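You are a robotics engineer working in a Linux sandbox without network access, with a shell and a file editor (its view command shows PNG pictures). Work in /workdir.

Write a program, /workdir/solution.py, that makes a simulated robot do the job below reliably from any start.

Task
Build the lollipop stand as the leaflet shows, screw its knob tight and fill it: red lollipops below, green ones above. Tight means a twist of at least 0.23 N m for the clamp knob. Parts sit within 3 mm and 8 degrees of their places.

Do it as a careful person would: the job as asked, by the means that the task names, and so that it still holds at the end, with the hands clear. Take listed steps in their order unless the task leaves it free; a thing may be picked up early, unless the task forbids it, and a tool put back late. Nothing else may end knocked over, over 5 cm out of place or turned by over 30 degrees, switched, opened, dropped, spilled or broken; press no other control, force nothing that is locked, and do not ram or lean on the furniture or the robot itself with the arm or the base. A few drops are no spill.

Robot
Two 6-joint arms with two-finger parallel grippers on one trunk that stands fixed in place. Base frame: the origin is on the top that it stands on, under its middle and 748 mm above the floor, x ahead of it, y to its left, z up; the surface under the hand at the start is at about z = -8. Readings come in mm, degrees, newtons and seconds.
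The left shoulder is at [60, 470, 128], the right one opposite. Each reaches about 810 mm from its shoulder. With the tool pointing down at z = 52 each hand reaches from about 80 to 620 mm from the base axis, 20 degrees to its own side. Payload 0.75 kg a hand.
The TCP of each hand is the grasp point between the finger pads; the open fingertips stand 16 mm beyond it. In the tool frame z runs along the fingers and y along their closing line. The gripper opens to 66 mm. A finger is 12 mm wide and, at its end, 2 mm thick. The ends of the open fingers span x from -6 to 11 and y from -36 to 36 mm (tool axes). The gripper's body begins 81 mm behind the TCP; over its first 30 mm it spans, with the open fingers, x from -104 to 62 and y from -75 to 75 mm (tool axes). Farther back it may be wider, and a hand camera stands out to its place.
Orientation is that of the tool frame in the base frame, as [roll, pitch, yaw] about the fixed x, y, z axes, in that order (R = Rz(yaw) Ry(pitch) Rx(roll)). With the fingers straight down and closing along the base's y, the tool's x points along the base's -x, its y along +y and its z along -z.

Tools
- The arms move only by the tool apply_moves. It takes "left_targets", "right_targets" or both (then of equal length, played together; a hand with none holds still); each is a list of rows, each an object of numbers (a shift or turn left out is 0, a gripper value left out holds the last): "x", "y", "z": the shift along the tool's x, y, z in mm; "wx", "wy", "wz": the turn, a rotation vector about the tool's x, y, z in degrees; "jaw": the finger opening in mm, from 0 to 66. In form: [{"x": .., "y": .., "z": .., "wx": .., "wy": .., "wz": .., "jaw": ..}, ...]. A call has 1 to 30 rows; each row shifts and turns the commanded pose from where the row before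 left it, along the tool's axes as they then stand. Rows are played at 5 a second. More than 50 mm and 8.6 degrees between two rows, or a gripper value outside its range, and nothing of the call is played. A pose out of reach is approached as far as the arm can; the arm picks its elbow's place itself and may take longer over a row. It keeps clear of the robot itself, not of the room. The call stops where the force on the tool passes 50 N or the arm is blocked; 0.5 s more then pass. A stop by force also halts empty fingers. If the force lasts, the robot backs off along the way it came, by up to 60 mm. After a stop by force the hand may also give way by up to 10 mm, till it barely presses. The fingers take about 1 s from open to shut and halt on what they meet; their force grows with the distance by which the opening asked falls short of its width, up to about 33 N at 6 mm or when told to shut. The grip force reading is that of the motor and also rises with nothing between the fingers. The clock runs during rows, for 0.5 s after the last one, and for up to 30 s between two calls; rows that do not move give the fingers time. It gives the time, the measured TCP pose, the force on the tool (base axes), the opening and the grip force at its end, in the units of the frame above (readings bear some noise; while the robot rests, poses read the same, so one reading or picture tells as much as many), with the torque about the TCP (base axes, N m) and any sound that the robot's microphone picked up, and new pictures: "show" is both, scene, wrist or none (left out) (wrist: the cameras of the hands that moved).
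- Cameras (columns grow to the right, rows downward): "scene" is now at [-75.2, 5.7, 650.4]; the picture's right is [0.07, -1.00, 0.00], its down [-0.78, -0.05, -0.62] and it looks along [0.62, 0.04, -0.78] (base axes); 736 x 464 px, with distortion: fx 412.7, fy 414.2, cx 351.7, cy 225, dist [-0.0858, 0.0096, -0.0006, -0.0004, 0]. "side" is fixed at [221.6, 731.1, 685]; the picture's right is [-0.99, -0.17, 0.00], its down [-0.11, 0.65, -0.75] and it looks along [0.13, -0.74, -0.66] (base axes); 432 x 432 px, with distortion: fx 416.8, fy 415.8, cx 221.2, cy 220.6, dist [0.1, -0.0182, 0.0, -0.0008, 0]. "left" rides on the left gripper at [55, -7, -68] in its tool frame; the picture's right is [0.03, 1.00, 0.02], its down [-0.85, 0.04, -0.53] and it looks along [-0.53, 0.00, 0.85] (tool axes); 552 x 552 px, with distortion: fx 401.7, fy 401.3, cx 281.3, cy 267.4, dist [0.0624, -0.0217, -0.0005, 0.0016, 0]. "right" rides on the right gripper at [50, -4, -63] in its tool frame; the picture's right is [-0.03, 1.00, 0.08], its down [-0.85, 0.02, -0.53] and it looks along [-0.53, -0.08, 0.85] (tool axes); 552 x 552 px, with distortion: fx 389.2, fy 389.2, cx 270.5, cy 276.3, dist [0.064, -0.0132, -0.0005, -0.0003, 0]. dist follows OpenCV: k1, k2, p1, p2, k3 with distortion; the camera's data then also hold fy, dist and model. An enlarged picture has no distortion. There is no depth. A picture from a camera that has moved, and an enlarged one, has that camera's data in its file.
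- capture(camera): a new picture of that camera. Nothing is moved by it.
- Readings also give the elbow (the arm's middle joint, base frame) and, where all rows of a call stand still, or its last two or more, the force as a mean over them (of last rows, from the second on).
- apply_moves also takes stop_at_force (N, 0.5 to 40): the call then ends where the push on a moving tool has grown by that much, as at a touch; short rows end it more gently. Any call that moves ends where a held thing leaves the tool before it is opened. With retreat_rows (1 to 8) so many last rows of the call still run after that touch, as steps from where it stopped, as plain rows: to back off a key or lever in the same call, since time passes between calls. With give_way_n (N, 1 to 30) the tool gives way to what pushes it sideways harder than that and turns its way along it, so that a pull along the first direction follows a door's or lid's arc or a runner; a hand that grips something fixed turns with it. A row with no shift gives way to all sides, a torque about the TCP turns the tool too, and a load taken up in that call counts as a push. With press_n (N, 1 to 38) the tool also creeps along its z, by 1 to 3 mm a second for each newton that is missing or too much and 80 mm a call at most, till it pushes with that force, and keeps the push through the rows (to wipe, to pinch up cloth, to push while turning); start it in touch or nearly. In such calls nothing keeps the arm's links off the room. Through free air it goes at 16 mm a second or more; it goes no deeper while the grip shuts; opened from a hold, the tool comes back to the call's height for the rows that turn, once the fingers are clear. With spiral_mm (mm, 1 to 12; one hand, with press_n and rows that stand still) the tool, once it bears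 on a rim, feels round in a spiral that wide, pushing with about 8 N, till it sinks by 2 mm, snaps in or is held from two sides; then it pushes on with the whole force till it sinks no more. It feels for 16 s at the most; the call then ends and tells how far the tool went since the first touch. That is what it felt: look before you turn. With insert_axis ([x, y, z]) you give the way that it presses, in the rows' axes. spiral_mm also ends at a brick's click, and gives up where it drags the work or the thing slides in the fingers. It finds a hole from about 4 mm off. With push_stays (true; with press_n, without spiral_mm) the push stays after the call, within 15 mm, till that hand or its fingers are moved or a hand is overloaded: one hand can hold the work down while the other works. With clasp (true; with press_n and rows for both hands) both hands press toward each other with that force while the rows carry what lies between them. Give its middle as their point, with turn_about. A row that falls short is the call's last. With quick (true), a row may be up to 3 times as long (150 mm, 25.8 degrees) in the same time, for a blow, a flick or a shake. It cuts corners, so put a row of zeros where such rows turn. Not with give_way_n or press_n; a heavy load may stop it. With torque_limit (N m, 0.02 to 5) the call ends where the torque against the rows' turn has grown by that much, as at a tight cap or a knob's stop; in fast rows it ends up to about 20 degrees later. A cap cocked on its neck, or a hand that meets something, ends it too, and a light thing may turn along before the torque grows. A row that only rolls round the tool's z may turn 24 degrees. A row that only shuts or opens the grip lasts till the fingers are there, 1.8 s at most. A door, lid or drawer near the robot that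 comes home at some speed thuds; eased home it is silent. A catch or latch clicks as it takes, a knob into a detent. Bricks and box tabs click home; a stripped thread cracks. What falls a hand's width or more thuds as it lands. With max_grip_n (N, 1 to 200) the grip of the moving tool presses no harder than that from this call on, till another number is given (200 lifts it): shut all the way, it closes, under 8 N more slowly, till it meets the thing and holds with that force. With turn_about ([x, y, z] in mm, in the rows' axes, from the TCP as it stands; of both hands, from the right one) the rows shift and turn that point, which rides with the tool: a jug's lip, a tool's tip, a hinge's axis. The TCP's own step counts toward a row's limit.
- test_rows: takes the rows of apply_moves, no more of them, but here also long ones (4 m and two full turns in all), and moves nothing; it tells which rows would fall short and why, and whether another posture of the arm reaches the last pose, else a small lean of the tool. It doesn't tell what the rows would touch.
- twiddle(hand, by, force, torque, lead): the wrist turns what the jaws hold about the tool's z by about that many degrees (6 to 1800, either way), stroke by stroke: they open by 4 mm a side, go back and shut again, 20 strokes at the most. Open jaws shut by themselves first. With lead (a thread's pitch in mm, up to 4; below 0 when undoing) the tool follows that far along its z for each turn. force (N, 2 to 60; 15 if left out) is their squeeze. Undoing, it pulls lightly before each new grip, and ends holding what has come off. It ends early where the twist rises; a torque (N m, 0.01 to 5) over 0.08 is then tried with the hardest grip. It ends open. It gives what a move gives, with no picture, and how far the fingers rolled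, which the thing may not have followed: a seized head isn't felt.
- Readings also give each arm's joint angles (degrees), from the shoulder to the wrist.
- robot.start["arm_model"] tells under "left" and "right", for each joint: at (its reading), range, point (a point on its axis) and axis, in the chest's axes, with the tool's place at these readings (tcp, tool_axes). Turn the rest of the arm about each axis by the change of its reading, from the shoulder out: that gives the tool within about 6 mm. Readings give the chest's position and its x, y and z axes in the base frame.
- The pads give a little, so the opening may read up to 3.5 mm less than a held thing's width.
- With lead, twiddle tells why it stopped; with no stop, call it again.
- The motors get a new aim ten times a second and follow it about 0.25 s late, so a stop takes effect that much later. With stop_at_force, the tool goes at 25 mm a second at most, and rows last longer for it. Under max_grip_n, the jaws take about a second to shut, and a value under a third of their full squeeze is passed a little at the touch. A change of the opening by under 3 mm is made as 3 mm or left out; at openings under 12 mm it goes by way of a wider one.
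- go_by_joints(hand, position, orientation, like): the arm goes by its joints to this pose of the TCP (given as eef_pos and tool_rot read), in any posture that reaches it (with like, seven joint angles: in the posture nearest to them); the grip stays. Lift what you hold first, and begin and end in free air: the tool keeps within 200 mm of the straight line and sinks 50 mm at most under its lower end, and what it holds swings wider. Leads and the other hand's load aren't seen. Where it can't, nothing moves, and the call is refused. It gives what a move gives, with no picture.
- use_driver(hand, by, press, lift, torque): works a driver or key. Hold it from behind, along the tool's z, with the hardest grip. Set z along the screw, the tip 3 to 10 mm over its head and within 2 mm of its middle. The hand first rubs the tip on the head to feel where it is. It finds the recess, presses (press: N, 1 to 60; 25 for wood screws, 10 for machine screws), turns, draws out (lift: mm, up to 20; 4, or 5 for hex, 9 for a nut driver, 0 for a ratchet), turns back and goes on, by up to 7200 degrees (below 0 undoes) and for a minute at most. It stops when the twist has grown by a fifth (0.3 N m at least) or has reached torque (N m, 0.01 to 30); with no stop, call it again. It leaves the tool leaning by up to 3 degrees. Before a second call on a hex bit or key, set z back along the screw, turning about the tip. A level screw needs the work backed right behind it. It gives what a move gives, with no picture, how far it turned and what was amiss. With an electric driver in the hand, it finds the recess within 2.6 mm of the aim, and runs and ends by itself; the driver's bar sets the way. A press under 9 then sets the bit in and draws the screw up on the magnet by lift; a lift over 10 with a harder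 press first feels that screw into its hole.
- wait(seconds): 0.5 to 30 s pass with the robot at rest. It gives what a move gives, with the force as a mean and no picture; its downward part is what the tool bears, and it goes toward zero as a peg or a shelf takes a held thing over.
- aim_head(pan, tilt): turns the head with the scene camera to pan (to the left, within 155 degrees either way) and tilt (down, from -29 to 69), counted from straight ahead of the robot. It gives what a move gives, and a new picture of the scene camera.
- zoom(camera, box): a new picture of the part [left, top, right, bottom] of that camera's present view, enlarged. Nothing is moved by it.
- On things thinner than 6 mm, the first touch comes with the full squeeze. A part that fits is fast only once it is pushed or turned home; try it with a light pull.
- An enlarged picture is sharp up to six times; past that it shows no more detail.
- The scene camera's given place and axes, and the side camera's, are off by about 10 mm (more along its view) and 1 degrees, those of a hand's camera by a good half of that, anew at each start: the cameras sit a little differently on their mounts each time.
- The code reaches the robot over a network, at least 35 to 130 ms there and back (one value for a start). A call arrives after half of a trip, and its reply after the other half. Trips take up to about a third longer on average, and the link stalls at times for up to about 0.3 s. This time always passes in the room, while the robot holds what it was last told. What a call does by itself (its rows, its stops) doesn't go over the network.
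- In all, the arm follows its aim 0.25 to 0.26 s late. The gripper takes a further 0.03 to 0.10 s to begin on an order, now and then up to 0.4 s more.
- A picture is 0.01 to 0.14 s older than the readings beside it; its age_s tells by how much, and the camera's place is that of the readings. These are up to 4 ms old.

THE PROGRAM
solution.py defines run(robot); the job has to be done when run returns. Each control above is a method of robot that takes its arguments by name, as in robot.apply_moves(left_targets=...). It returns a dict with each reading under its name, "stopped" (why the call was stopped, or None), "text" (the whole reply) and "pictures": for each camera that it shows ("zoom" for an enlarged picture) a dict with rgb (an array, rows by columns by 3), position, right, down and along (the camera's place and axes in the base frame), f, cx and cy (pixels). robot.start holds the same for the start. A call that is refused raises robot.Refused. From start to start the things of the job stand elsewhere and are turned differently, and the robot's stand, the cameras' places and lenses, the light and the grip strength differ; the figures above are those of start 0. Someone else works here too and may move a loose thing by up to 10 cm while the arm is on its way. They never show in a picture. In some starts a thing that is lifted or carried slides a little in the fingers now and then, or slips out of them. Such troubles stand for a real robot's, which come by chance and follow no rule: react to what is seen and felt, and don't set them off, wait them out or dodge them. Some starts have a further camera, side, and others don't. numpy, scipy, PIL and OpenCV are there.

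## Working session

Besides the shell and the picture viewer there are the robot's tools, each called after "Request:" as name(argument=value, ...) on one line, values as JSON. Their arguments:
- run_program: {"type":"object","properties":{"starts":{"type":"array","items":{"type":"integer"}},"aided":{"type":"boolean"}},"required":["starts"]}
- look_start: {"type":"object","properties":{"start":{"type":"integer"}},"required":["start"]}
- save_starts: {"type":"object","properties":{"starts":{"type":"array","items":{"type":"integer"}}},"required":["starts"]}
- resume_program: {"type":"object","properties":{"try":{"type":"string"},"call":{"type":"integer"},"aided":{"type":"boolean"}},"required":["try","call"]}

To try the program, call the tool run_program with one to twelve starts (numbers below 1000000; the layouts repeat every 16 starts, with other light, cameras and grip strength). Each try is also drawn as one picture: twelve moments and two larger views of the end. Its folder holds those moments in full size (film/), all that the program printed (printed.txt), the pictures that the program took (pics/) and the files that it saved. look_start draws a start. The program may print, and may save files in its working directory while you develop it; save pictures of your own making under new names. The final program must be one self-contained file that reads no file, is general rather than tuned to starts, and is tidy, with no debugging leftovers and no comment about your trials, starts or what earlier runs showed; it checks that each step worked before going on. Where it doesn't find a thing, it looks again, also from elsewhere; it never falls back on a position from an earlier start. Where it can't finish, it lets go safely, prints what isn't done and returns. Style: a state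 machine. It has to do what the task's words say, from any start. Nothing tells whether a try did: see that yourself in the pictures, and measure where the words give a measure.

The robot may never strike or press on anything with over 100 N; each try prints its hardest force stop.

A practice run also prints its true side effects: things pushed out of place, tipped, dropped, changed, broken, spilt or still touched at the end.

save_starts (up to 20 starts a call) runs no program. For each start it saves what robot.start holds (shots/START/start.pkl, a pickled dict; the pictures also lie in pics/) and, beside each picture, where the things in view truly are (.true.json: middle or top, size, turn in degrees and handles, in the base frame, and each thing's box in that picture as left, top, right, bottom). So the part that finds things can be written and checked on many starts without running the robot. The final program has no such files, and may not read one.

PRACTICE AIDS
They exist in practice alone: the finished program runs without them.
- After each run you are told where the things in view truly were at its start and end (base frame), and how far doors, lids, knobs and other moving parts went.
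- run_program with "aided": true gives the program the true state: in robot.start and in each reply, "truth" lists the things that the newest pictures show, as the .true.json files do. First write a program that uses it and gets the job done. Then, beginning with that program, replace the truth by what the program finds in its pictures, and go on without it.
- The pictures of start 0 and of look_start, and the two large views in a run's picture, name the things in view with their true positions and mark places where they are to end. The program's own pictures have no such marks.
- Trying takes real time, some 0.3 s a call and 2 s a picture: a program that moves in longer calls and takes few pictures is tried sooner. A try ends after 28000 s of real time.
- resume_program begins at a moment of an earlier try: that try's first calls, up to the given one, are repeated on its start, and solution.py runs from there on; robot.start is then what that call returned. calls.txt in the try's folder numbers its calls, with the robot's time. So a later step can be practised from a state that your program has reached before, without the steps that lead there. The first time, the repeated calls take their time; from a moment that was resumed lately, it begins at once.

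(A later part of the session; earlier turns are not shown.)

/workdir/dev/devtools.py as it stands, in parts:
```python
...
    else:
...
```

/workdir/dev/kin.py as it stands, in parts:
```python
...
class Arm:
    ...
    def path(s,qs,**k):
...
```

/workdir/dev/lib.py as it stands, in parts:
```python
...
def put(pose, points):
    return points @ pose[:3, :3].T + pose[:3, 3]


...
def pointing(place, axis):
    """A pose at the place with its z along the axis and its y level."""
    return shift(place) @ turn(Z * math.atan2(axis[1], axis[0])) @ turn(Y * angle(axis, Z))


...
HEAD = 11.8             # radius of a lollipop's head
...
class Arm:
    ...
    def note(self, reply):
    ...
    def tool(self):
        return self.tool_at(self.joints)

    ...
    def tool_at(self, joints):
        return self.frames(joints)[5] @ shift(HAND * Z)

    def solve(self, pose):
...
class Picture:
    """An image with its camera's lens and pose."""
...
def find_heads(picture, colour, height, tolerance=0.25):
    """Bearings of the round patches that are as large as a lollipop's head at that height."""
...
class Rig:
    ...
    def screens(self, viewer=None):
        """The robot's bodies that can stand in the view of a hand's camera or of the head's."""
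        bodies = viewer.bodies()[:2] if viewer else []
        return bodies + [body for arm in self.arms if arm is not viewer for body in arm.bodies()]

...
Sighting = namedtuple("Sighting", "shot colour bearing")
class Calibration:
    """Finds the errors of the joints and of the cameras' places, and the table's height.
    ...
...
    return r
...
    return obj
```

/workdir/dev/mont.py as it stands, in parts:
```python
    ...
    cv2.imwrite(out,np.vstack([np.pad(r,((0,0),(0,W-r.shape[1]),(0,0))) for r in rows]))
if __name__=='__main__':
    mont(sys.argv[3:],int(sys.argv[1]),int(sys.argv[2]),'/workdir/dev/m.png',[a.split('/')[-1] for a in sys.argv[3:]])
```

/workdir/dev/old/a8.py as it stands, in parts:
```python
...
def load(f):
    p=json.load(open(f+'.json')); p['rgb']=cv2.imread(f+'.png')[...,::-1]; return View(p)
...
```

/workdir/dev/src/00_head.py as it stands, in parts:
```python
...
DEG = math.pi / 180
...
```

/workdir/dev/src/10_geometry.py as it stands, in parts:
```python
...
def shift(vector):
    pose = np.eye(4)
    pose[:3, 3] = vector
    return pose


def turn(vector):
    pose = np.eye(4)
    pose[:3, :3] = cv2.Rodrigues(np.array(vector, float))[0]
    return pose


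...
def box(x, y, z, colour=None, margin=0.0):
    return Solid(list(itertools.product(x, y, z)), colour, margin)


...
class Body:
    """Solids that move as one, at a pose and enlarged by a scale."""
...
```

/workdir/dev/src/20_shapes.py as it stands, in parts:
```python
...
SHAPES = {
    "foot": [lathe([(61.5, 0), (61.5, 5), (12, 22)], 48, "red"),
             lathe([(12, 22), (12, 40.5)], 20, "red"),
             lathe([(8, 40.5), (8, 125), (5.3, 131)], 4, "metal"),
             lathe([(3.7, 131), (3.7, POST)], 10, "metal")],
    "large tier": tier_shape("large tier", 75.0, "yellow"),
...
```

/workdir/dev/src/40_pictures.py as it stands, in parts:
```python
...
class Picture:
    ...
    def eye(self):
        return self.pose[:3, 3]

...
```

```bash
        for arm, read in self.shots[1:]:
            own = unknowns[6:30].reshape(2, 12)[self.rig.arms.index(arm)]
            cameras.append(arm.tool_at(read + own[:6]) @ nudged(arm.camera, own[6:]))
        marks = self.marks + unknowns[31:].reshape(-1, 3) + unknowns[30] * Z
        bearings = np.array([unit(put(inv(camera), marks)) for camera in cameras])
        shots, _, seen = map(np.array, zip(*self.sightings))
        return (bearings[shots] - seen[:, None])[..., :2]

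    def slopes(self, unknowns, spread):
        misses = self.misses(unknowns)
        return misses, np.stack([(self.misses(unknowns + step) - misses) * 1000
                                 for step in np.diag(spread / 1000)], -1)

    def solve(self):
        spread = np.r_[[10] * 3, [DEG] * 3, ([3 * DEG] * 6 + [5] * 3 + [0.5 * DEG] * 3) * 2,
                       6, [20, 20, 4] * len(self.marks)]
        unlike = np.array([[seen.colour != colour for colour in self.colours]
                           for seen in self.sightings])
        owners = [np.array([self.shots[seen.shot][0] is arm for seen in self.sightings])
                  for arm in self.rig.arms]
        misses, slopes = self.slopes(0 * spread, spread)
        best, fewest = None, math.inf
        for _ in range(4):
            unknowns = 0 * spread
            for own, joints in zip(owners, (slice(6, 12), slice(18, 24))):
                unknowns[joints] = spread[joints] * rough_errors(
                    misses[own], slopes[own][..., joints], unlike[own])
            unknowns, errors = self.refine(unknowns, spread.copy(), unlike)
            strays = max((errors[own] > 0.3 * DEG).mean() if own.sum() > 15 else 1
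                         for own in owners)
            if strays < fewest:
                best, fewest = unknowns, strays
            trace("calibration", len(self.marks), [o.sum() for o in owners], strays, np.median(errors) / DEG)  # DEV
            if strays < 0.25:
                break
        if fewest > 0.5:
            raise Setback("the hands' pictures do not agree with the head's")
        self.rig.head.pose = nudged(self.rig.head.pose, best[:6])
        for arm, own in zip(self.rig.arms, best[6:30].reshape(2, 12)):
            arm.error, arm.camera = own[:6], nudged(arm.camera, own[6:])
            trace(arm.side, own[:6] / DEG, own[6:9], own[9:] / DEG)  # DEV
        trace("head", best[:3], best[3:6] / DEG, "level", self.rig.level + best[30], best[33::3])  # DEV
        self.rig.table.pose = shift((self.rig.level + best[30]) * Z)

    def refine(self, unknowns, spread, unlike):
        """Gauss-Newton with each sighting tied to its nearest landmark, ever more strictly."""
        every = np.arange(len(self.sightings))
        trust = np.array([3 if seen.shot == 0 else 1 for seen in self.sightings])
        for number, tolerance in enumerate(np.r_[np.geomspace(2, 0.15, 9), [0.12] * 4] * DEG):
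            if number == 9:
                # Heads at the commonest height lie on the table, the others on something.
                heights = unknowns[33::3] + unknowns[30]
                crowding = np.exp(-(heights[:, None] - heights) ** 2 / 8).sum(1) - heights / 100
                unknowns[30] = heights[crowding.argmax()]
                unknowns[33::3] = heights - unknowns[30]
                spread[33::3] = np.where(abs(unknowns[33::3]) < 3, 0.4, 15)
            misses, slopes = self.slopes(unknowns, spread)
            nearest = (norm(misses, axis=2) + unlike).argmin(1)
            misses, slopes = misses[every, nearest], slopes[every, nearest]
            errors = norm(misses, axis=1)
            weights = trust / (1 + (errors / (2 * tolerance)) ** 2) / (0.6 * tolerance)
            system = (slopes * weights[:, None, None]).reshape(-1, len(spread))
            pull = system.T @ (misses * weights[:, None]).ravel() + unknowns / spread
            stiffness = system.T @ system + np.eye(len(spread))
            unknowns = unknowns - spread * np.linalg.solve(stiffness, pull)
        return unknowns, errors


def rough_errors(misses, slopes, unlike):
    """The joint errors, in units of their spread, that bring most sightings near a landmark."""
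    def score(steps, blur):
        errors = norm(misses[..., None] + slopes @ steps.T, axis=2) + unlike[..., None]
        return np.exp(-(errors.min(1) / ((2 + 2 * blur) * DEG)) ** 2).sum(0)
    return best_step(score, np.ones(6), count=600)


E
cat > ../devtools.py <<'E'
# ---- development aids (never part of the final program)
import os, pickle, time, sys, traceback
np.set_printoptions(precision=2, suppress=True, linewidth=220)
cv2.setNumThreads(1)
_REC = None
def trace(*a):
    s = ' '.join(('%.2f' % x) if isinstance(x, (float, np.floating)) else str(x) for x in a).replace('np.float64', '').replace('np.int64', '')
    if _REC is None or _REC.robot is None: print('[%s]' % (_REC.n if _REC else ''), s)
    else:
        with open('trace.txt', 'a') as f: f.write('[%d t%.0f c%.0f] %s\n' % (_REC.n, _REC.t, time.process_time(), s))
def _pack(r):
    r = dict(r); r['pictures'] = {k: dict(p, rgb=cv2.imencode('.png', np.ascontiguousarray(p['rgb']), [cv2.IMWRITE_PNG_COMPRESSION, 1])[1]) for k, p in (r.get('pictures') or {}).items()}
    return r
def _unpack(r):
    r = dict(r); r['pictures'] = {k: dict(p, rgb=cv2.imdecode(p['rgb'], 1)) for k, p in r['pictures'].items()}
    return r
def load_call(folder, n):
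    name, k, r = pickle.load(open('%s/rec/%04d.pkl' % (folder, n), 'rb'))
    return name, k, (_unpack(r) if isinstance(r, dict) else r)
class EndOfRecord(BaseException): pass
class Recorder:
    """Records every call of the real robot, or replays a record (robot=None)."""
    def __init__(s, robot, folder='.', n=0):
        global _REC
        _REC = s; s.robot, s.folder, s.n, s.t = robot, folder, n, 0
        if robot is None:
            s.Refused = type('Refused', (Exception,), {}); s.start = load_call(folder, n)[2]
        else:
            os.makedirs('rec', exist_ok=True); s.Refused = robot.Refused; s.start = robot.start; s._save('start', {}, robot.start)
        s.last = s.start
    def _save(s, name, k, r):
        pickle.dump((name, k, _pack(r) if isinstance(r, dict) else r), open('rec/%04d.pkl' % s.n, 'wb'))
    def __reduce__(s): return (int, ())
    def __getattr__(s, name):
        def call(**k):
            s.n += 1
            if s.robot is None:
                if not os.path.exists('%s/rec/%04d.pkl' % (s.folder, s.n)): raise EndOfRecord()
                nm, k0, r = load_call(s.folder, s.n)
                if nm != name: raise EndOfRecord('diverged at %d: %s for %s' % (s.n, name, nm))
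                if isinstance(r, str): raise s.Refused(r)
            else:
                try: r = getattr(s.robot, name)(**k)
                except s.Refused as e:
                    s._save(name, k, str(e)); trace('REFUSED', name, e); raise
                s._save(name, k, r)
            s.t = r.get('t', s.t); s.last = r
            return r
        return call
class _P(pickle.Pickler):
    def persistent_id(s, o):
        if isinstance(o, Recorder): return ('robot',)
        if isinstance(o, type) and globals().get(o.__name__) is o: return ('class', o.__name__)
        if isinstance(o, list):
            for k, v in SHAPES.items():
                if v is o: return ('shape', k)
        if o is RANDOM: return ('random',)
class _U(pickle.Unpickler):
    def persistent_load(s, p):
        return _REC if p[0] == 'robot' else RANDOM if p[0] == 'random' else SHAPES[p[1]] if p[0] == 'shape' else globals()[p[1]]
def snapshot(obj):
    if _REC is not None and _REC.robot is not None:
        _P(open('rec/state%04d.pkl' % _REC.n, 'wb')).dump((obj, RANDOM.bit_generator.state))
def restore(folder, n):
    obj, RANDOM.bit_generator.state = _U(open('%s/rec/state%04d.pkl' % (folder, n), 'rb')).load()
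    return obj


E
cat > ../build.py <<'E'
"""build.py final | dev [experiment.py] [resume FOLDER N]"""
import glob,sys,re
src=''.join(open(f).read() for f in sorted(glob.glob('/workdir/dev/src/*.py')))
a=sys.argv[1:]
if a[0]=='final':
    out=''.join(l for l in src.splitlines(True) if '# DEV' not in l).rstrip()+'\n'
else:
    out=src+'\n\n'+open('/workdir/dev/devtools.py').read()
    open('/workdir/dev/lib.py','w').write(out)
    if a[0]=='lib': sys.exit()
    for x in a[1:]:
        if x.endswith('.py'): out+=open('/workdir/dev/'+x).read()
        else: out+='\n'+x+'\n'
compile(out,'solution.py','exec')
open('/workdir/solution.py','w').write(out)
print(len(out.splitlines()),'lines')
E
cat > ../e1.py <<'E'
def begin(robot):
    rig = Rig(robot)
    for arm in rig.arms:
        arm.anchor()
        up = arm.joints; up[1:5] = PARKED[1:5]
        arm.follow([arm.joints, up], FAST); arm.follow([up, PARKED], FAST)
    rig.things = [Body("headroom", np.eye(4))]
    c = Calibration(rig); c.find_marks()
    for arm in rig.arms: c.tour(arm)
    snapshot(c)
    c.solve(); rig.things = []
    return rig
NAMES={'large tier':'large tier','small tier':'small tier','spacer sleeve':'sleeve','clamp knob':'knob','lollipop stand foot':'foot','red lollipop':'red','green lollipop':'green','lollipop holder':'holder','leaflet':'leaflet'}
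def run(robot):
    robot = Recorder(robot)
    rig = begin(robot)
    rig.picture(); T = robot.last['truth']; T = T['things'] if isinstance(T, dict) else T
    snapshot(rig)
    SHAPES['slab']=[box((-300,1000),(-900,900),(0,60)),box((200,380),(-200,200),(0,160)),box((470,1000),(-400,400),(0,290))]
    SHAPES['headroom']=SHAPES['slab']
    rig.things=[Body('headroom',np.eye(4))]
    for t in T:
        rig.close_up(np.array(t['centre']), max(t['size'])/2+25); trace('zoom',t['name'],t['centre'])
    for arm in rig.arms:
        for t in T:
            c=np.array(t['centre'])
            if t['name'] in('leaflet','lollipop holder') or ((c[1]>0)!=(arm.side=='left') and 'foot' not in t['name']): continue
            pts=c+35*np.array([X,-X,Y,-Y,0*X])
            r,q=rig.viewpoint(arm,pts,(170,280),(45,88),merit=lambda e:-norm(e-c)/500)
            if q is None: trace('no view',t['name']); continue
            rig.travel(arm,q); rig.picture(arm); trace('look',arm.side,t['name'],t['centre'],r,(arm.joints-q)/DEG)
        rig.park()
E
cd .. && python3 build.py dev e1.py
```

```text
939 lines
```

Request:
run_program(starts=[0], aided=true)

```text
start 0: the program ran to its end; ended at 198 s after 121 calls; force stops 0; side effects: none; picture: runs/010_start0/film.png
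truly, at the start (base frame, mm): large tier middle [223.0, 253.0, 5.0], turned -149.0 degrees; small tier middle [241.0, -82.0, 5.0], turned 125.0 degrees; spacer sleeve middle [293.0, -345.0, 12.0], turned 152.0 degrees; red lollipop middle [437.0, 104.0, 4.0], turned -102.0 degrees; green lollipop middle [501.0, 290.0, 0.0], turned -17.0 degrees; green lollipop middle [314.0, 204.0, 0.0], turned 10.0 degrees; red lollipop middle [392.0, 95.0, 0.0], turned -98.0 degrees; green lollipop middle [237.0, -229.0, 0.0], turned 176.0 degrees; red lollipop middle [507.0, -106.0, 0.0], turned 104.0 degrees; green lollipop middle [468.0, 191.0, 6.0], turned -94.0 degrees; red lollipop middle [402.0, -288.0, 0.0], turned 124.0 degrees; clamp knob middle [464.0, -139.0, 5.0], turned -52.0 degrees; lollipop stand foot middle [288.0, 43.0, 63.0], turned -122.0 degrees; lollipop holder middle [398.0, -161.0, 12.0], turned -91.0 degrees; lollipop holder middle [432.0, 242.0, 9.0], turned -91.0 degrees; leaflet middle [645.0, 149.0, 122.0], turned -99.0 degrees
truly, at the end (base frame, mm): large tier middle [223.0, 253.0, 5.0], turned -149.0 degrees; small tier middle [241.0, -82.0, 5.0], turned 125.0 degrees; spacer sleeve middle [293.0, -345.0, 12.0], turned 152.0 degrees; red lollipop middle [437.0, 104.0, 4.0], turned -102.0 degrees; green lollipop middle [501.0, 290.0, 0.0], turned -17.0 degrees; green lollipop middle [314.0, 204.0, 0.0], turned 10.0 degrees; red lollipop middle [392.0, 95.0, 0.0], turned -98.0 degrees; green lollipop middle [237.0, -229.0, 0.0], turned 176.0 degrees; red lollipop middle [507.0, -106.0, 0.0], turned 104.0 degrees; green lollipop middle [468.0, 191.0, 6.0], turned -94.0 degrees; red lollipop middle [402.0, -288.0, 0.0], turned 124.0 degrees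; clamp knob middle [464.0, -139.0, 5.0], turned -52.0 degrees; lollipop holder middle [432.0, 242.0, 9.0], turned -91.0 degrees
```

```bash
cd /workdir && cat runs/010_start0/trace.txt | grep -v zoom; du -sh runs/010_start0; python3 - <<'E'
import sys; sys.path.insert(0,'dev')
from lib import *
print(load_call('runs/010_start0',0)[2]['truth'][:2])
E
```

```text
[80 t124 c5] calibration 8 [(67), (70)] 0.04 0.04
[80 t124 c5] left [ 0.01 -0.11 -0.04 -0.73 -0.65 -1.58] [-2.48  1.29  1.4 ] [-0.03  0.53 -0.05]
[80 t124 c5] right [-0.13  0.29 -0.28 -0.56  0.57  0.81] [-6.74 -0.18  5.37] [-0.09  0.05  0.03]
[80 t124 c5] head [-0.19  4.01  4.06] [0.53 0.16 0.06] level -8.15 [-0.26 -0.   -0.36  0.25 -0.44  0.34  0.26  0.21]
[96 t131 c6] look left large tier [223.0, 253.0, 5.0] 0.56 [ 0.36  0.39  0.28 -0.19 -0.69  0.21]
[96 t131 c6] no view red lollipop
[98 t136 c7] look left green lollipop [501.0, 290.0, 0.0] 0.46 [ 0.    0.33 -0.19  0.25 -0.05 -0.21]
[100 t138 c7] look left green lollipop [314.0, 204.0, 0.0] 0.54 [ 0.05  0.22 -0.5  -0.17  0.21 -0.04]
[100 t138 c7] no view red lollipop
[102 t142 c8] look left green lollipop [468.0, 191.0, 6.0] 0.49 [-0.02  0.32  0.1   0.3  -0.18 -0.09]
[107 t158 c8] look right small tier [241.0, -82.0, 5.0] 0.42 [ 0.01 -0.19  0.15  0.28 -0.37  0.15]
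[110 t166 c8] look right spacer sleeve [293.0, -345.0, 12.0] 0.61 [ 0.16  0.45 -0.16  0.02 -0.1   0.17]
[112 t168 c8] look right green lollipop [237.0, -229.0, 0.0] 0.54 [-0.14  0.02  0.06  0.13 -0.11 -0.44]
[112 t168 c9] no view red lollipop
[114 t173 c9] look right red lollipop [402.0, -288.0, 0.0] 0.56 [ 0.22  0.32  0.1   0.48 -0.03 -0.44]
[119 t190 c9] look right clamp knob [464.0, -139.0, 5.0] 0.31 [ 0.1  -0.05 -0.29  0.13 -0.17  0.09]
68M	runs/010_start0
[{'name': 'large tier', 'centre': [223.0, 253.0, 5.0], 'size': [144.0, 144.0, 26.0], 'yaw': -149.0, 'tilt': 0, 'foot_top_z': [-8.0, 18.0]}, {'name': 'small tier', 'centre': [241.0, -82.0, 5.0], 'size': [87.0, 87.0, 26.0], 'yaw': 125.0, 'tilt': 0, 'foot_top_z': [-8.0, 18.0]}]
```

```bash
cd /workdir/dev && cat >> devtools.py <<'E'
NAMES={'large tier':'large tier','small tier':'small tier','spacer sleeve':'sleeve','clamp knob':'knob','lollipop stand foot':'foot','red lollipop':'red','green lollipop':'green','lollipop holder':'holder','leaflet':'leaflet'}
def truth_bodies(T, s=None):
    out=[]
    s = s or [t['size'][0] for t in T if t['name']=='large tier'][0]/150
    for t in T:
        k=NAMES[t['name']]; c=np.array([*t['centre'][:2],t['foot_top_z'][0]]); P=shift(c)@turn(Z*t['yaw']*DEG)
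        if k=='leaflet':
            w=t['size'][0]/420; P=P@turn(Z*90*DEG)
            if P[0,0]<0: P=P@turn(Z*np.pi)
            out.append(Body(k,P@shift(-X*96.5*w),w))
        elif k in('red','green'): out.append(Body(k,shift(t['centre'])@shift(Z*4),s))
        else: out.append(Body(k,P,s))
    return out


E
python3 - <<'E'
s=open('e1.py').read()
a=s.index("    SHAPES['slab']"); b=s.index("    for t in T:\n        rig.close_up")
s=s[:a]+"    rig.things=truth_bodies(T)\n    if not any(b.kind=='foot' for b in rig.things):\n        SHAPES['headroom']=[box((200,380),(-200,200),(0,160))]; rig.things.append(Body('headroom',np.eye(4))); trace('NO FOOT')\n    if not any(b.kind=='leaflet' for b in rig.things): rig.things.append(Body('leaflet',shift(X*470),1.3)); trace('NO LEAFLET')\n"+s[b:]
open('e1.py','w').write(s)
E
python3 build.py dev e1.py
```

```text
955 lines
```

Request:
run_program(starts=[1,2,3,4,5,7,8,9,11,12], aided=true)

```text
start 1: the program ran to its end; ended at 233 s after 135 calls; force stops 0; side effects: none; picture: runs/011_start1/film.png
truly, at the start (base frame, mm): large tier middle [171.0, 301.0, 6.0], turned -102.0 degrees; small tier middle [156.0, -27.0, 6.0], turned 27.0 degrees; spacer sleeve middle [70.0, -274.0, 13.0], turned -40.0 degrees; red lollipop middle [71.0, 129.0, 1.0], turned 108.0 degrees; green lollipop middle [392.0, 245.0, 9.0], turned -80.0 degrees; green lollipop middle [616.0, 427.0, 1.0], turned -91.0 degrees; red lollipop middle [348.0, 68.0, 7.0], turned -147.0 degrees; green lollipop middle [602.0, 149.0, 28.0], turned 45.0 degrees; red lollipop middle [295.0, -94.0, 1.0], turned 32.0 degrees; green lollipop middle [149.0, 145.0, 1.0], turned -21.0 degrees; red lollipop middle [508.0, 4.0, 1.0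], turned -4.0 degrees; clamp knob middle [292.0, -224.0, 6.0], turned 35.0 degrees; lollipop holder middle [434.0, 288.0, 11.0], turned -96.0 degrees; lollipop holder middle [375.0, -108.0, 14.0], turned -92.0 degrees
truly, at the end (base frame, mm): large tier middle [171.0, 301.0, 6.0], turned -102.0 degrees; small tier middle [156.0, -27.0, 6.0], turned 27.0 degrees; spacer sleeve middle [70.0, -274.0, 13.0], turned -40.0 degrees; red lollipop middle [71.0, 129.0, 1.0], turned 108.0 degrees; green lollipop middle [392.0, 245.0, 9.0], turned -80.0 degrees; green lollipop middle [616.0, 427.0, 1.0], turned -91.0 degrees; red lollipop middle [348.0, 68.0, 7.0], turned -147.0 degrees; green lollipop middle [602.0, 149.0, 28.0], turned 45.0 degrees; red lollipop middle [295.0, -94.0, 1.0], turned 32.0 degrees; green lollipop middle [149.0, 145.0, 1.0], turned -21.0 degrees; red lollipop middle [508.0, 4.0, 1.0], turned -4.0 degrees; clamp knob middle [292.0, -224.0, 6.0], turned 35.0 degrees; lollipop holder middle [434.0, 288.0, 11.0], turned -96.0 degrees

start 2: the program ran to its end; ended at 229 s after 127 calls; force stops 0; side effects: none; picture: runs/011_start2/film.png
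truly, at the start (base frame, mm): large tier middle [182.0, 131.0, 12.0], turned 129.0 degrees; small tier middle [255.0, -385.0, 12.0], turned -47.0 degrees; spacer sleeve middle [503.0, -367.0, 19.0], turned -92.0 degrees; red lollipop middle [638.0, 202.0, 6.0], turned -75.0 degrees; green lollipop middle [363.0, -27.0, 6.0], turned -28.0 degrees; green lollipop middle [342.0, 54.0, 6.0], turned 47.0 degrees; red lollipop middle [585.0, 92.0, 7.0], turned -121.0 degrees; green lollipop middle [112.0, -222.0, 6.0], turned 172.0 degrees; red lollipop middle [484.0, -411.0, 6.0], turned -161.0 degrees; green lollipop middle [178.0, -349.0, 6.0], turned 160.0 degrees; red lollipop middle [226.0, -352.0, 28.0], turned 168.0 degrees; clamp knob middle [131.0, -308.0, 12.0], turned -178.0 degrees; lollipop holder middle [386.0, 101.0, 20.0], turned -62.0 degrees; lollipop stand foot middle [276.0, -119.0, 78.0], turned -87.0 degrees; leaflet middle [627.0, -94.0, 122.0], turned -76.0 degrees; lollipop holder middle [371.0, -335.0, 16.0], turned -80.0 degrees
truly, at the end (base frame, mm): large tier middle [182.0, 131.0, 12.0], turned 129.0 degrees; small tier middle [255.0, -385.0, 12.0], turned -47.0 degrees; spacer sleeve middle [503.0, -367.0, 19.0], turned -92.0 degrees; red lollipop middle [638.0, 202.0, 6.0], turned -75.0 degrees; green lollipop middle [363.0, -27.0, 6.0], turned -28.0 degrees; green lollipop middle [342.0, 54.0, 6.0], turned 47.0 degrees; red lollipop middle [585.0, 92.0, 7.0], turned -121.0 degrees; green lollipop middle [112.0, -222.0, 6.0], turned 172.0 degrees; red lollipop middle [484.0, -411.0, 6.0], turned -161.0 degrees; green lollipop middle [178.0, -349.0, 6.0], turned 160.0 degrees; red lollipop middle [226.0, -352.0, 28.0], turned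 168.0 degrees; clamp knob middle [131.0, -308.0, 12.0], turned -178.0 degrees; lollipop holder middle [371.0, -335.0, 16.0], turned -80.0 degrees

start 3: the program ran to its end; ended at 246 s after 134 calls; force stops 0; side effects: none; picture: runs/011_start3/film.png
truly, at the start (base frame, mm): large tier middle [135.0, 247.0, 8.0], turned -16.0 degrees; small tier middle [233.0, -121.0, 8.0], turned -7.0 degrees; spacer sleeve middle [93.0, -101.0, 14.0], turned 22.0 degrees; red lollipop middle [409.0, 348.0, 2.0], turned -150.0 degrees; green lollipop middle [112.0, 61.0, 2.0], turned 149.0 degrees; green lollipop middle [338.0, 161.0, 2.0], turned 38.0 degrees; red lollipop middle [331.0, 9.0, 2.0], turned -91.0 degrees; green lollipop middle [319.0, -315.0, 2.0], turned -17.0 degrees; red lollipop middle [424.0, 102.0, 2.0], turned 109.0 degrees; green lollipop middle [367.0, -308.0, 2.0], turned -123.0 degrees; red lollipop middle [201.0, -387.0, 2.0], turned -12.0 degrees; clamp knob middle [397.0, -91.0, 8.0], turned -134.0 degrees; lollipop stand foot middle [237.0, 30.0, 67.0], turned -42.0 degrees; lollipop holder middle [335.0, -171.0, 12.0], turned -86.0 degrees; lollipop holder middle [361.0, 257.0, 12.0], turned -69.0 degrees; leaflet middle [594.0, 57.0, 120.0], turned -86.0 degrees
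truly, at the end (base frame, mm): large tier middle [135.0, 247.0, 8.0], turned -16.0 degrees; small tier middle [233.0, -121.0, 8.0], turned -7.0 degrees; spacer sleeve middle [93.0, -101.0, 14.0], turned 22.0 degrees; red lollipop middle [409.0, 348.0, 2.0], turned -150.0 degrees; green lollipop middle [112.0, 61.0, 2.0], turned 149.0 degrees; green lollipop middle [338.0, 161.0, 2.0], turned 38.0 degrees; red lollipop middle [331.0, 9.0, 2.0], turned -91.0 degrees; green lollipop middle [319.0, -315.0, 2.0], turned -17.0 degrees; red lollipop middle [424.0, 102.0, 2.0], turned 109.0 degrees; green lollipop middle [367.0, -308.0, 2.0], turned -123.0 degrees; red lollipop middle [201.0, -387.0, 2.0], turned -12.0 degrees; clamp knob middle [397.0, -91.0, 8.0], turned -134.0 degrees; lollipop holder middle [361.0, 257.0, 12.0], turned -69.0 degrees

start 4: the program ran to its end; ended at 206 s after 130 calls; force stops 0; side effects: none; picture: runs/011_start4/film.png
truly, at the start (base frame, mm): large tier middle [117.0, 250.0, 11.0], turned -70.0 degrees; small tier middle [213.0, -91.0, 11.0], turned 152.0 degrees; spacer sleeve middle [438.0, -171.0, 18.0], turned -178.0 degrees; red lollipop middle [477.0, 284.0, 6.0], turned 153.0 degrees; green lollipop middle [421.0, 144.0, 10.0], turned 10.0 degrees; green lollipop middle [328.0, 277.0, 6.0], turned 33.0 degrees; red lollipop middle [476.0, 335.0, 6.0], turned 113.0 degrees; green lollipop middle [410.0, -13.0, 6.0], turned 151.0 degrees; red lollipop middle [473.0, -42.0, 6.0], turned 133.0 degrees; green lollipop middle [266.0, -251.0, 6.0], turned -66.0 degrees; red lollipop middle [459.0, -7.0, 6.0], turned -171.0 degrees; clamp knob middle [197.0, -290.0, 11.0], turned 77.0 degrees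; lollipop stand foot middle [285.0, 59.0, 74.0], turned -79.0 degrees; lollipop holder middle [375.0, -149.0, 16.0], turned -92.0 degrees; leaflet middle [634.0, -51.0, 140.0], turned -83.0 degrees; lollipop holder middle [417.0, 262.0, 19.0], turned -77.0 degrees
truly, at the end (base frame, mm): large tier middle [117.0, 250.0, 11.0], turned -70.0 degrees; small tier middle [213.0, -91.0, 11.0], turned 152.0 degrees; spacer sleeve middle [438.0, -171.0, 18.0], turned -178.0 degrees; red lollipop middle [477.0, 284.0, 6.0], turned 153.0 degrees; green lollipop middle [421.0, 144.0, 10.0], turned 10.0 degrees; green lollipop middle [328.0, 277.0, 6.0], turned 33.0 degrees; red lollipop middle [476.0, 335.0, 6.0], turned 113.0 degrees; green lollipop middle [410.0, -13.0, 6.0], turned 151.0 degrees; red lollipop middle [473.0, -42.0, 6.0], turned 133.0 degrees; green lollipop middle [266.0, -251.0, 6.0], turned -66.0 degrees; red lollipop middle [459.0, -7.0, 6.0], turned -171.0 degrees; clamp knob middle [197.0, -290.0, 11.0], turned 77.0 degrees; lollipop holder middle [417.0, 262.0, 19.0], turned -77.0 degrees

start 5: the program ran to its end; ended at 193 s after 128 calls; force stops 0; side effects: none; picture: runs/011_start5/film.png
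truly, at the start (base frame, mm): large tier middle [258.0, 462.0, 11.0], turned 24.0 degrees; small tier middle [463.0, 83.0, 11.0], turned -93.0 degrees; spacer sleeve middle [137.0, -129.0, 18.0], turned 40.0 degrees; red lollipop middle [402.0, 198.0, 5.0], turned -136.0 degrees; green lollipop middle [504.0, 326.0, 5.0], turned 25.0 degrees; green lollipop middle [410.0, 161.0, 5.0], turned -86.0 degrees; red lollipop middle [420.0, 473.0, 9.0], turned -39.0 degrees; green lollipop middle [4.0, 217.0, 5.0], turned -94.0 degrees; red lollipop middle [256.0, -85.0, 5.0], turned 110.0 degrees; green lollipop middle [420.0, -198.0, 36.0], turned -166.0 degrees; red lollipop middle [324.0, 91.0, 9.0], turned -56.0 degrees; clamp knob middle [166.0, 52.0, 11.0], turned 18.0 degrees; lollipop holder middle [384.0, 353.0, 19.0], turned -110.0 degrees; lollipop stand foot middle [278.0, 159.0, 72.0], turned -134.0 degrees; leaflet middle [656.0, 100.0, 141.0], turned -95.0 degrees
truly, at the end (base frame, mm): large tier middle [258.0, 462.0, 11.0], turned 24.0 degrees; small tier middle [463.0, 83.0, 11.0], turned -93.0 degrees; spacer sleeve middle [137.0, -129.0, 18.0], turned 40.0 degrees; red lollipop middle [402.0, 198.0, 5.0], turned -136.0 degrees; green lollipop middle [504.0, 326.0, 5.0], turned 25.0 degrees; green lollipop middle [410.0, 161.0, 5.0], turned -86.0 degrees; red lollipop middle [420.0, 473.0, 9.0], turned -39.0 degrees; green lollipop middle [4.0, 217.0, 5.0], turned -94.0 degrees; red lollipop middle [256.0, -85.0, 5.0], turned 110.0 degrees; green lollipop middle [420.0, -198.0, 36.0], turned -166.0 degrees; red lollipop middle [324.0, 91.0, 9.0], turned -56.0 degrees; clamp knob middle [166.0, 52.0, 11.0], turned 18.0 degrees; lollipop holder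 middle [384.0, 353.0, 19.0], turned -110.0 degrees

start 7: the program ran to its end; ended at 242 s after 137 calls; force stops 0; side effects: none; picture: runs/011_start7/film.png
truly, at the start (base frame, mm): large tier middle [157.0, 258.0, 9.0], turned 68.0 degrees; small tier middle [284.0, -103.0, 9.0], turned -99.0 degrees; spacer sleeve middle [307.0, -244.0, 16.0], turned 158.0 degrees; red lollipop middle [417.0, 212.0, 3.0], turned 18.0 degrees; green lollipop middle [361.0, 97.0, 3.0], turned 38.0 degrees; green lollipop middle [393.0, 437.0, 3.0], turned -14.0 degrees; red lollipop middle [463.0, 303.0, 3.0], turned -95.0 degrees; green lollipop middle [117.0, -19.0, 3.0], turned 95.0 degrees; red lollipop middle [401.0, 19.0, 3.0], turned -2.0 degrees; green lollipop middle [392.0, -241.0, 3.0], turned 169.0 degrees; red lollipop middle [256.0, -355.0, 3.0], turned -117.0 degrees; clamp knob middle [193.0, -109.0, 9.0], turned 174.0 degrees; lollipop stand foot middle [277.0, 44.0, 74.0], turned -124.0 degrees; lollipop holder middle [374.0, 254.0, 14.0], turned -85.0 degrees; lollipop holder middle [415.0, -163.0, 18.0], turned -70.0 degrees; leaflet middle [634.0, 155.0, 133.0], turned -81.0 degrees
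truly, at the end (base frame, mm): large tier middle [157.0, 258.0, 9.0], turned 68.0 degrees; small tier middle [284.0, -103.0, 9.0], turned -99.0 degrees; spacer sleeve middle [307.0, -244.0, 16.0], turned 158.0 degrees; red lollipop middle [417.0, 212.0, 3.0], turned 18.0 degrees; green lollipop middle [361.0, 97.0, 3.0], turned 38.0 degrees; green lollipop middle [393.0, 437.0, 3.0], turned -14.0 degrees; red lollipop middle [405.0, 301.0, 3.0], turned -156.0 degrees; green lollipop middle [117.0, -19.0, 3.0], turned 95.0 degrees; red lollipop middle [401.0, 19.0, 3.0], turned -2.0 degrees; green lollipop middle [392.0, -241.0, 3.0], turned 169.0 degrees; red lollipop middle [256.0, -355.0, 3.0], turned -117.0 degrees; clamp knob middle [193.0, -109.0, 9.0], turned 174.0 degrees; lollipop holder middle [374.0, 254.0, 14.0], turned -85.0 degrees

start 8: the program ran to its end; ended at 206 s after 128 calls; force stops 0; side effects: none; picture: runs/011_start8/film.png
truly, at the start (base frame, mm): large tier middle [230.0, 195.0, 8.0], turned 75.0 degrees; small tier middle [276.0, 57.0, 8.0], turned -2.0 degrees; spacer sleeve middle [148.0, -304.0, 15.0], turned 170.0 degrees; red lollipop middle [408.0, 58.0, 10.0], turned 48.0 degrees; green lollipop middle [527.0, 3.0, 2.0], turned 132.0 degrees; green lollipop middle [514.0, 72.0, 2.0], turned -101.0 degrees; red lollipop middle [504.0, -93.0, 2.0], turned 152.0 degrees; green lollipop middle [513.0, 4.0, 4.0], turned -138.0 degrees; red lollipop middle [364.0, -519.0, 2.0], turned 78.0 degrees; green lollipop middle [196.0, -335.0, 2.0], turned 32.0 degrees; red lollipop middle [285.0, -427.0, 2.0], turned -167.0 degrees; clamp knob middle [208.0, -170.0, 8.0], turned 62.0 degrees; lollipop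 holder middle [447.0, 106.0, 12.0], turned -88.0 degrees; lollipop stand foot middle [342.0, -99.0, 69.0], turned -81.0 degrees; lollipop holder middle [428.0, -298.0, 12.0], turned -89.0 degrees; leaflet middle [678.0, -46.0, 137.0], turned -90.0 degrees
truly, at the end (base frame, mm): large tier middle [230.0, 195.0, 8.0], turned 75.0 degrees; small tier middle [276.0, 57.0, 8.0], turned -2.0 degrees; spacer sleeve middle [148.0, -304.0, 15.0], turned 170.0 degrees; red lollipop middle [408.0, 58.0, 10.0], turned 48.0 degrees; green lollipop middle [527.0, 3.0, 2.0], turned 132.0 degrees; green lollipop middle [514.0, 72.0, 2.0], turned -101.0 degrees; red lollipop middle [504.0, -93.0, 2.0], turned 152.0 degrees; green lollipop middle [513.0, 4.0, 4.0], turned -138.0 degrees; red lollipop middle [364.0, -519.0, 2.0], turned 78.0 degrees; green lollipop middle [196.0, -335.0, 2.0], turned 32.0 degrees; red lollipop middle [285.0, -427.0, 2.0], turned -167.0 degrees; clamp knob middle [208.0, -170.0, 8.0], turned 62.0 degrees; lollipop holder middle [428.0, -298.0, 12.0], turned -89.0 degrees

start 9: the program ran to its end; ended at 236 s after 137 calls; force stops 0; side effects: none; picture: runs/011_start9/film.png
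truly, at the start (base frame, mm): large tier middle [193.0, 282.0, 12.0], turned 145.0 degrees; small tier middle [471.0, 48.0, 12.0], turned -97.0 degrees; spacer sleeve middle [502.0, -81.0, 18.0], turned -151.0 degrees; red lollipop middle [299.0, 302.0, 6.0], turned -27.0 degrees; green lollipop middle [612.0, 235.0, 6.0], turned 117.0 degrees; green lollipop middle [59.0, 178.0, 6.0], turned -116.0 degrees; red lollipop middle [489.0, -99.0, 37.0], turned -148.0 degrees; green lollipop middle [372.0, -86.0, 6.0], turned -60.0 degrees; red lollipop middle [287.0, -111.0, 6.0], turned -79.0 degrees; green lollipop middle [329.0, -168.0, 6.0], turned -113.0 degrees; red lollipop middle [195.0, -393.0, 6.0], turned -41.0 degrees; clamp knob middle [226.0, -139.0, 12.0], turned -81.0 degrees; lollipop holder middle [450.0, 209.0, 16.0], turned -115.0 degrees; lollipop stand foot middle [313.0, 33.0, 71.0], turned -91.0 degrees; lollipop holder middle [396.0, -223.0, 19.0], turned -80.0 degrees; leaflet middle [667.0, -77.0, 133.0], turned -90.0 degrees
truly, at the end (base frame, mm): large tier middle [193.0, 282.0, 12.0], turned 145.0 degrees; small tier middle [471.0, 48.0, 12.0], turned -97.0 degrees; spacer sleeve middle [502.0, -81.0, 18.0], turned -151.0 degrees; red lollipop middle [299.0, 302.0, 6.0], turned -27.0 degrees; green lollipop middle [612.0, 235.0, 6.0], turned 117.0 degrees; green lollipop middle [59.0, 178.0, 6.0], turned -116.0 degrees; red lollipop middle [489.0, -99.0, 37.0], turned -148.0 degrees; green lollipop middle [372.0, -86.0, 6.0], turned -60.0 degrees; red lollipop middle [287.0, -111.0, 6.0], turned -79.0 degrees; green lollipop middle [329.0, -168.0, 6.0], turned -113.0 degrees; red lollipop middle [195.0, -393.0, 6.0], turned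 -41.0 degrees; clamp knob middle [226.0, -139.0, 12.0], turned -81.0 degrees; lollipop holder middle [396.0, -223.0, 19.0], turned -80.0 degrees

start 11: the program ran to its end; ended at 204 s after 127 calls; force stops 0; side effects: none; picture: runs/011_start11/film.png
truly, at the start (base frame, mm): large tier middle [225.0, 312.0, 6.0], turned 157.0 degrees; small tier middle [287.0, -226.0, 6.0], turned 81.0 degrees; spacer sleeve middle [110.0, -146.0, 13.0], turned -164.0 degrees; red lollipop middle [199.0, -17.0, 1.0], turned -121.0 degrees; green lollipop middle [443.0, 96.0, 27.0], turned 167.0 degrees; green lollipop middle [447.0, 104.0, 10.0], turned -100.0 degrees; red lollipop middle [486.0, 63.0, 1.0], turned 69.0 degrees; green lollipop middle [491.0, -132.0, 1.0], turned 23.0 degrees; red lollipop middle [537.0, -379.0, 1.0], turned -93.0 degrees; green lollipop middle [451.0, -288.0, 5.0], turned 146.0 degrees; red lollipop middle [286.0, -386.0, 1.0], turned 119.0 degrees; clamp knob middle [330.0, -305.0, 6.0], turned -108.0 degrees; lollipop stand foot middle [314.0, -18.0, 65.0], turned -55.0 degrees; lollipop holder middle [427.0, -184.0, 10.0], turned -92.0 degrees; lollipop holder middle [432.0, 191.0, 10.0], turned -75.0 degrees; leaflet middle [677.0, 51.0, 119.0], turned -81.0 degrees
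truly, at the end (base frame, mm): large tier middle [225.0, 312.0, 6.0], turned 157.0 degrees; small tier middle [287.0, -226.0, 6.0], turned 81.0 degrees; spacer sleeve middle [110.0, -146.0, 13.0], turned -164.0 degrees; red lollipop middle [199.0, -17.0, 1.0], turned -121.0 degrees; green lollipop middle [443.0, 96.0, 27.0], turned 167.0 degrees; green lollipop middle [447.0, 104.0, 10.0], turned -100.0 degrees; red lollipop middle [486.0, 63.0, 1.0], turned 69.0 degrees; green lollipop middle [491.0, -132.0, 1.0], turned 23.0 degrees; red lollipop middle [537.0, -379.0, 1.0], turned -93.0 degrees; green lollipop middle [451.0, -288.0, 5.0], turned 146.0 degrees; red lollipop middle [286.0, -386.0, 1.0], turned 119.0 degrees; clamp knob middle [330.0, -305.0, 6.0], turned -108.0 degrees

start 12: the program ran to its end; ended at 222 s after 131 calls; force stops 0; side effects: none; picture: runs/011_start12/film.png
truly, at the start (base frame, mm): large tier middle [288.0, 303.0, 7.0], turned 86.0 degrees; small tier middle [185.0, -165.0, 7.0], turned -40.0 degrees; spacer sleeve middle [151.0, 84.0, 14.0], turned -88.0 degrees; red lollipop middle [567.0, -6.0, 26.0], turned 175.0 degrees; green lollipop middle [465.0, 314.0, 1.0], turned -33.0 degrees; green lollipop middle [420.0, 9.0, 1.0], turned -20.0 degrees; red lollipop middle [464.0, 251.0, 21.0], turned -81.0 degrees; green lollipop middle [277.0, -231.0, 1.0], turned -167.0 degrees; red lollipop middle [350.0, -274.0, 1.0], turned -166.0 degrees; green lollipop middle [371.0, -364.0, 1.0], turned 75.0 degrees; red lollipop middle [408.0, -173.0, 9.0], turned 141.0 degrees; clamp knob middle [223.0, -382.0, 7.0], turned 8.0 degrees; lollipop holder middle [386.0, -166.0, 11.0], turned -91.0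 degrees; lollipop stand foot middle [298.0, 31.0, 70.0], turned -57.0 degrees; lollipop holder middle [438.0, 234.0, 15.0], turned -89.0 degrees; leaflet middle [671.0, 97.0, 132.0], turned -93.0 degrees
truly, at the end (base frame, mm): large tier middle [288.0, 303.0, 7.0], turned 86.0 degrees; small tier middle [185.0, -165.0, 7.0], turned -40.0 degrees; spacer sleeve middle [151.0, 84.0, 14.0], turned -88.0 degrees; red lollipop middle [567.0, -6.0, 26.0], turned 175.0 degrees; green lollipop middle [465.0, 314.0, 1.0], turned -33.0 degrees; green lollipop middle [420.0, 9.0, 1.0], turned -20.0 degrees; red lollipop middle [464.0, 251.0, 21.0], turned -81.0 degrees; green lollipop middle [277.0, -231.0, 1.0], turned -167.0 degrees; red lollipop middle [350.0, -274.0, 1.0], turned -166.0 degrees; green lollipop middle [371.0, -364.0, 1.0], turned 75.0 degrees; red lollipop middle [408.0, -173.0, 9.0], turned 141.0 degrees; clamp knob middle [223.0, -382.0, 7.0], turned 8.0 degrees; lollipop holder middle [438.0, 234.0, 15.0], turned -89.0 degrees
```

```bash
cd /workdir && for s in 1 2 3 4 5 7 8 9 11 12; do echo "== $s true level $(python3 -c "
import json;print(json.load(open('shots/$s/pics/000_scene.true.json'))['things'][0]['foot_top_z'][0])")"; grep -v -e zoom -e look runs/011_start$s/trace.txt | cut -d']' -f2- | cut -c1-110 | grep -v -e left -e right; done
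```

```text
== 1 true level -7.0
 calibration 9 [(80), (63)] 0.21 0.06
 head [-5.7   7.92  3.73] [ 0.3  -0.76 -0.42] level -6.92 [-0.45  0.23 -0.24  0.44 13.24 -0.32 13.38  0.09  0.
 NO FOOT
 NO LEAFLET
 no view red lollipop
 no view green lollipop
== 2 true level -3.0
 calibration 8 [(53), (59)] 0.05 0.05
 head [-2.55 -5.23 -6.73] [-0.6   0.06  0.93] level -1.80 [ 0.14  0.05 -0.07  0.11 -0.28 -0.41 -0.02  0.5 ]
 NO FOOT
 NO LEAFLET
 no view red lollipop
== 3 true level -6.0
 calibration 8 [(48), (51)] 0.04 0.05
 head [  6.06  -0.36 -14.58] [ 1.51  0.28 -0.24] level -8.61 [ 0.1  -0.11  0.01 -0.55  0.22 -0.19  0.49  0.02]
 NO FOOT
 NO LEAFLET
 no view red lollipop
== 4 true level -2.0
 calibration 8 [(66), (77)] 0.06 0.03
 head [-6.03  2.72  8.66] [-0.98  0.5  -0.35] level -2.99 [-0.03  0.05 -0.1   0.03 -0.18  0.05  0.27 -0.09]
 NO FOOT
 NO LEAFLET
== 5 true level -3.0
 calibration 8 [(62), (71)] 0.03 0.04
 head [  3.34 -10.37  10.46] [ 0.29 -0.84  0.47] level -3.67 [ 0.41 -0.35 -0.09 -0.37 -0.21  0.35  0.33 -0.06]
 NO FOOT
 NO LEAFLET
== 7 true level -5.0
 calibration 8 [(50), (63)] 0.05 0.05
 head [-0.    0.39  2.88] [ 0.19 -0.83  1.4 ] level -2.92 [-0.16 -0.01 -0.21  0.14 -0.09  0.18  0.2  -0.05]
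 NO FOOT
 NO LEAFLET
== 8 true level -6.0
 calibration 8 [(68), (64)] 0.11 0.04
 head [ -3.62  -6.57 -11.56] [-0.52 -0.14  0.65] level -6.76 [ 0.3  -0.06 12.84 -0.13 -0.05 -0.14  0.19 -0.12]
 NO FOOT
 NO LEAFLET
== 9 true level -2.0
 calibration 10 [(59), (61)] 0.05 0.05
 head [-5.7  -2.88 -4.18] [1.08 0.54 0.28] level -0.92 [  0.4   -0.48  -0.23   0.4  -16.41 -16.98  -0.02   0.0
 NO FOOT
 NO LEAFLET
== 11 true level -7.0
 calibration 8 [(74), (68)] 0.06 0.05
 head [ 16.93  -1.88 -17.55] [ 0.9  -1.16  0.41] level -7.99 [ 0.15  0.21  0.31 -0.04  0.11 -0.33 -0.47  0.04]
 NO FOOT
 NO LEAFLET
== 12 true level -7.0
 calibration 8 [(62), (54)] 0.10 0.05
 head [-0.7  -5.   -3.05] [-0.21  0.11  1.74] level -6.03 [-0.18 13.   -0.15 -0.19  0.76 -0.07 -0.13 -0.05]
 NO FOOT
 NO LEAFLET
 no view red lollipop
```

```bash
cd /workdir/dev && cat > t1.py <<'E'
from lib import *
import lib,glob,re
lib.trace=lambda *a:0
def data(f):
    ns=sorted(int(x[-8:-4]) for x in glob.glob(f+'/rec/state*'))
    Recorder(None,f); return ns
RUNS=['../runs/010_start0']+['../runs/011_start%d'%s for s in (1,2,3,4,5,7,8,9,11,12)]
def pictures(f,rig,lo=0,hi=10**6):
    """all pictures of a record, posed by the rig's calibration"""
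    out=[]
    for n in sorted(int(x[-8:-4]) for x in glob.glob(f+'/rec/[0-9]*')):
        if n>hi: break
        name,k,r=pickle.load(open('%s/rec/%04d.pkl'%(f,n),'rb'))
        if not isinstance(r,dict): continue
        if 'left_eef_pos' in r:
            for a in rig.arms: a.note(r)
        if n>=lo and name in('capture','zoom'):
            r=lib._unpack(r); arm={a.side:a for a in rig.arms}.get(k['camera'])
            p=Picture(list(r['pictures'].values())[0],arm.tool@arm.camera if arm else rig.head.pose,rig.screens(arm)); p.n,p.arm,p.read,p.name=n,arm,arm and arm.read,name
            out.append(p)
    return out
if __name__=='__main__':
  for f in RUNS:
    ns=data(f); c=restore(f,ns[0]); rig=restore(f,ns[1]); P=pictures(f,rig,ns[0]+1)
    # landmarks by triangulation through the tour
    c2=restore(f,ns[0]); keep={}
    old=Calibration.refine
    def ref(s,*a):
        u,e=old(s,*a); keep['m']=s.marks+u[31:].reshape(-1,3)+u[30]*Z; return u,e
    Calibration.refine=ref; c2.solve(); M=keep['m']; E=[]
    for p in P:
        if p.arm:
            for col in('red','green'):
                for b in find_heads(p,col,rig.level+HEAD):
                    c.sightings.append(Sighting(len(c.shots),col,b))
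                    e=norm(np.cross(put(inv(p.pose),M),b),axis=1).min()
                    if e<6: E.append(e)
            c.shots.append((c.rig.arms[rig.arms.index(p.arm)],p.read))
    c.solve(); Calibration.refine=old
    d=[]
    for a,b in zip(c.rig.arms,rig.arms):
        s=np.sign(a.shoulder[1])
        for xy in((150,200),(300,50),(450,300)):
            q=b.solve(pointing([xy[0],xy[1]*s,rig.level+20],-Z))-b.error
            d.append(a.tool_at(q+a.error)[2,3]-c.rig.level-20)
    print(f[-8:],len(E),np.percentile(E,[50,90,100]),'level %.1f -> %.1f'%(rig.level,c.rig.level),np.array(d))
E
python3 t1.py
```

```text
0_start0 29 [0.87 1.55 1.74] level -8.2 -> -7.7 [-0.39 -0.33 -0.34 -0.26 -0.08 -0.13]
1_start1 18 [0.94 1.53 2.18] level -6.9 -> -6.7 [-0.16 -0.15 -0.15 -0.12 -0.15 -0.14]
1_start2 21 [0.67 1.12 1.51] level -1.8 -> -1.1 [-0.45 -0.25 -0.31 -0.78 -0.69 -0.71]
1_start3 15 [0.87 1.87 2.34] level -8.6 -> -8.4 [-0.37 -0.4  -0.39 -0.35 -0.37 -0.36]
1_start4 33 [0.43 0.7  0.94] level -3.0 -> -2.5 [-0.39 -0.22 -0.26 -0.35 -0.39 -0.39]
1_start5 20 [0.66 1.75 2.93] level -3.7 -> -3.8 [-0.13 -0.04 -0.06  0.01 -0.1  -0.07]
1_start7 17 [0.94 1.49 2.  ] level -2.9 -> -3.5 [-0.05 -0.62 -0.46  0.26  0.17  0.2 ]
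1_start8 25 [0.59 0.91 1.36] level -6.8 -> -6.2 [-0.36 -0.37 -0.37 -0.46 -0.38 -0.4 ]
1_start9 26 [0.56 0.95 1.8 ] level -0.9 -> -0.9 [ 0.18  0.44  0.36 -0.09 -0.33 -0.26]
_start11 20 [0.69 1.86 1.96] level -8.0 -> -8.3 [ 0.2   0.15  0.17  0.03 -0.05 -0.03]
_start12 16 [0.83 1.3  1.88] level -6.0 -> -6.1 [0.19 0.27 0.24 0.08 0.25 0.2 ]
```

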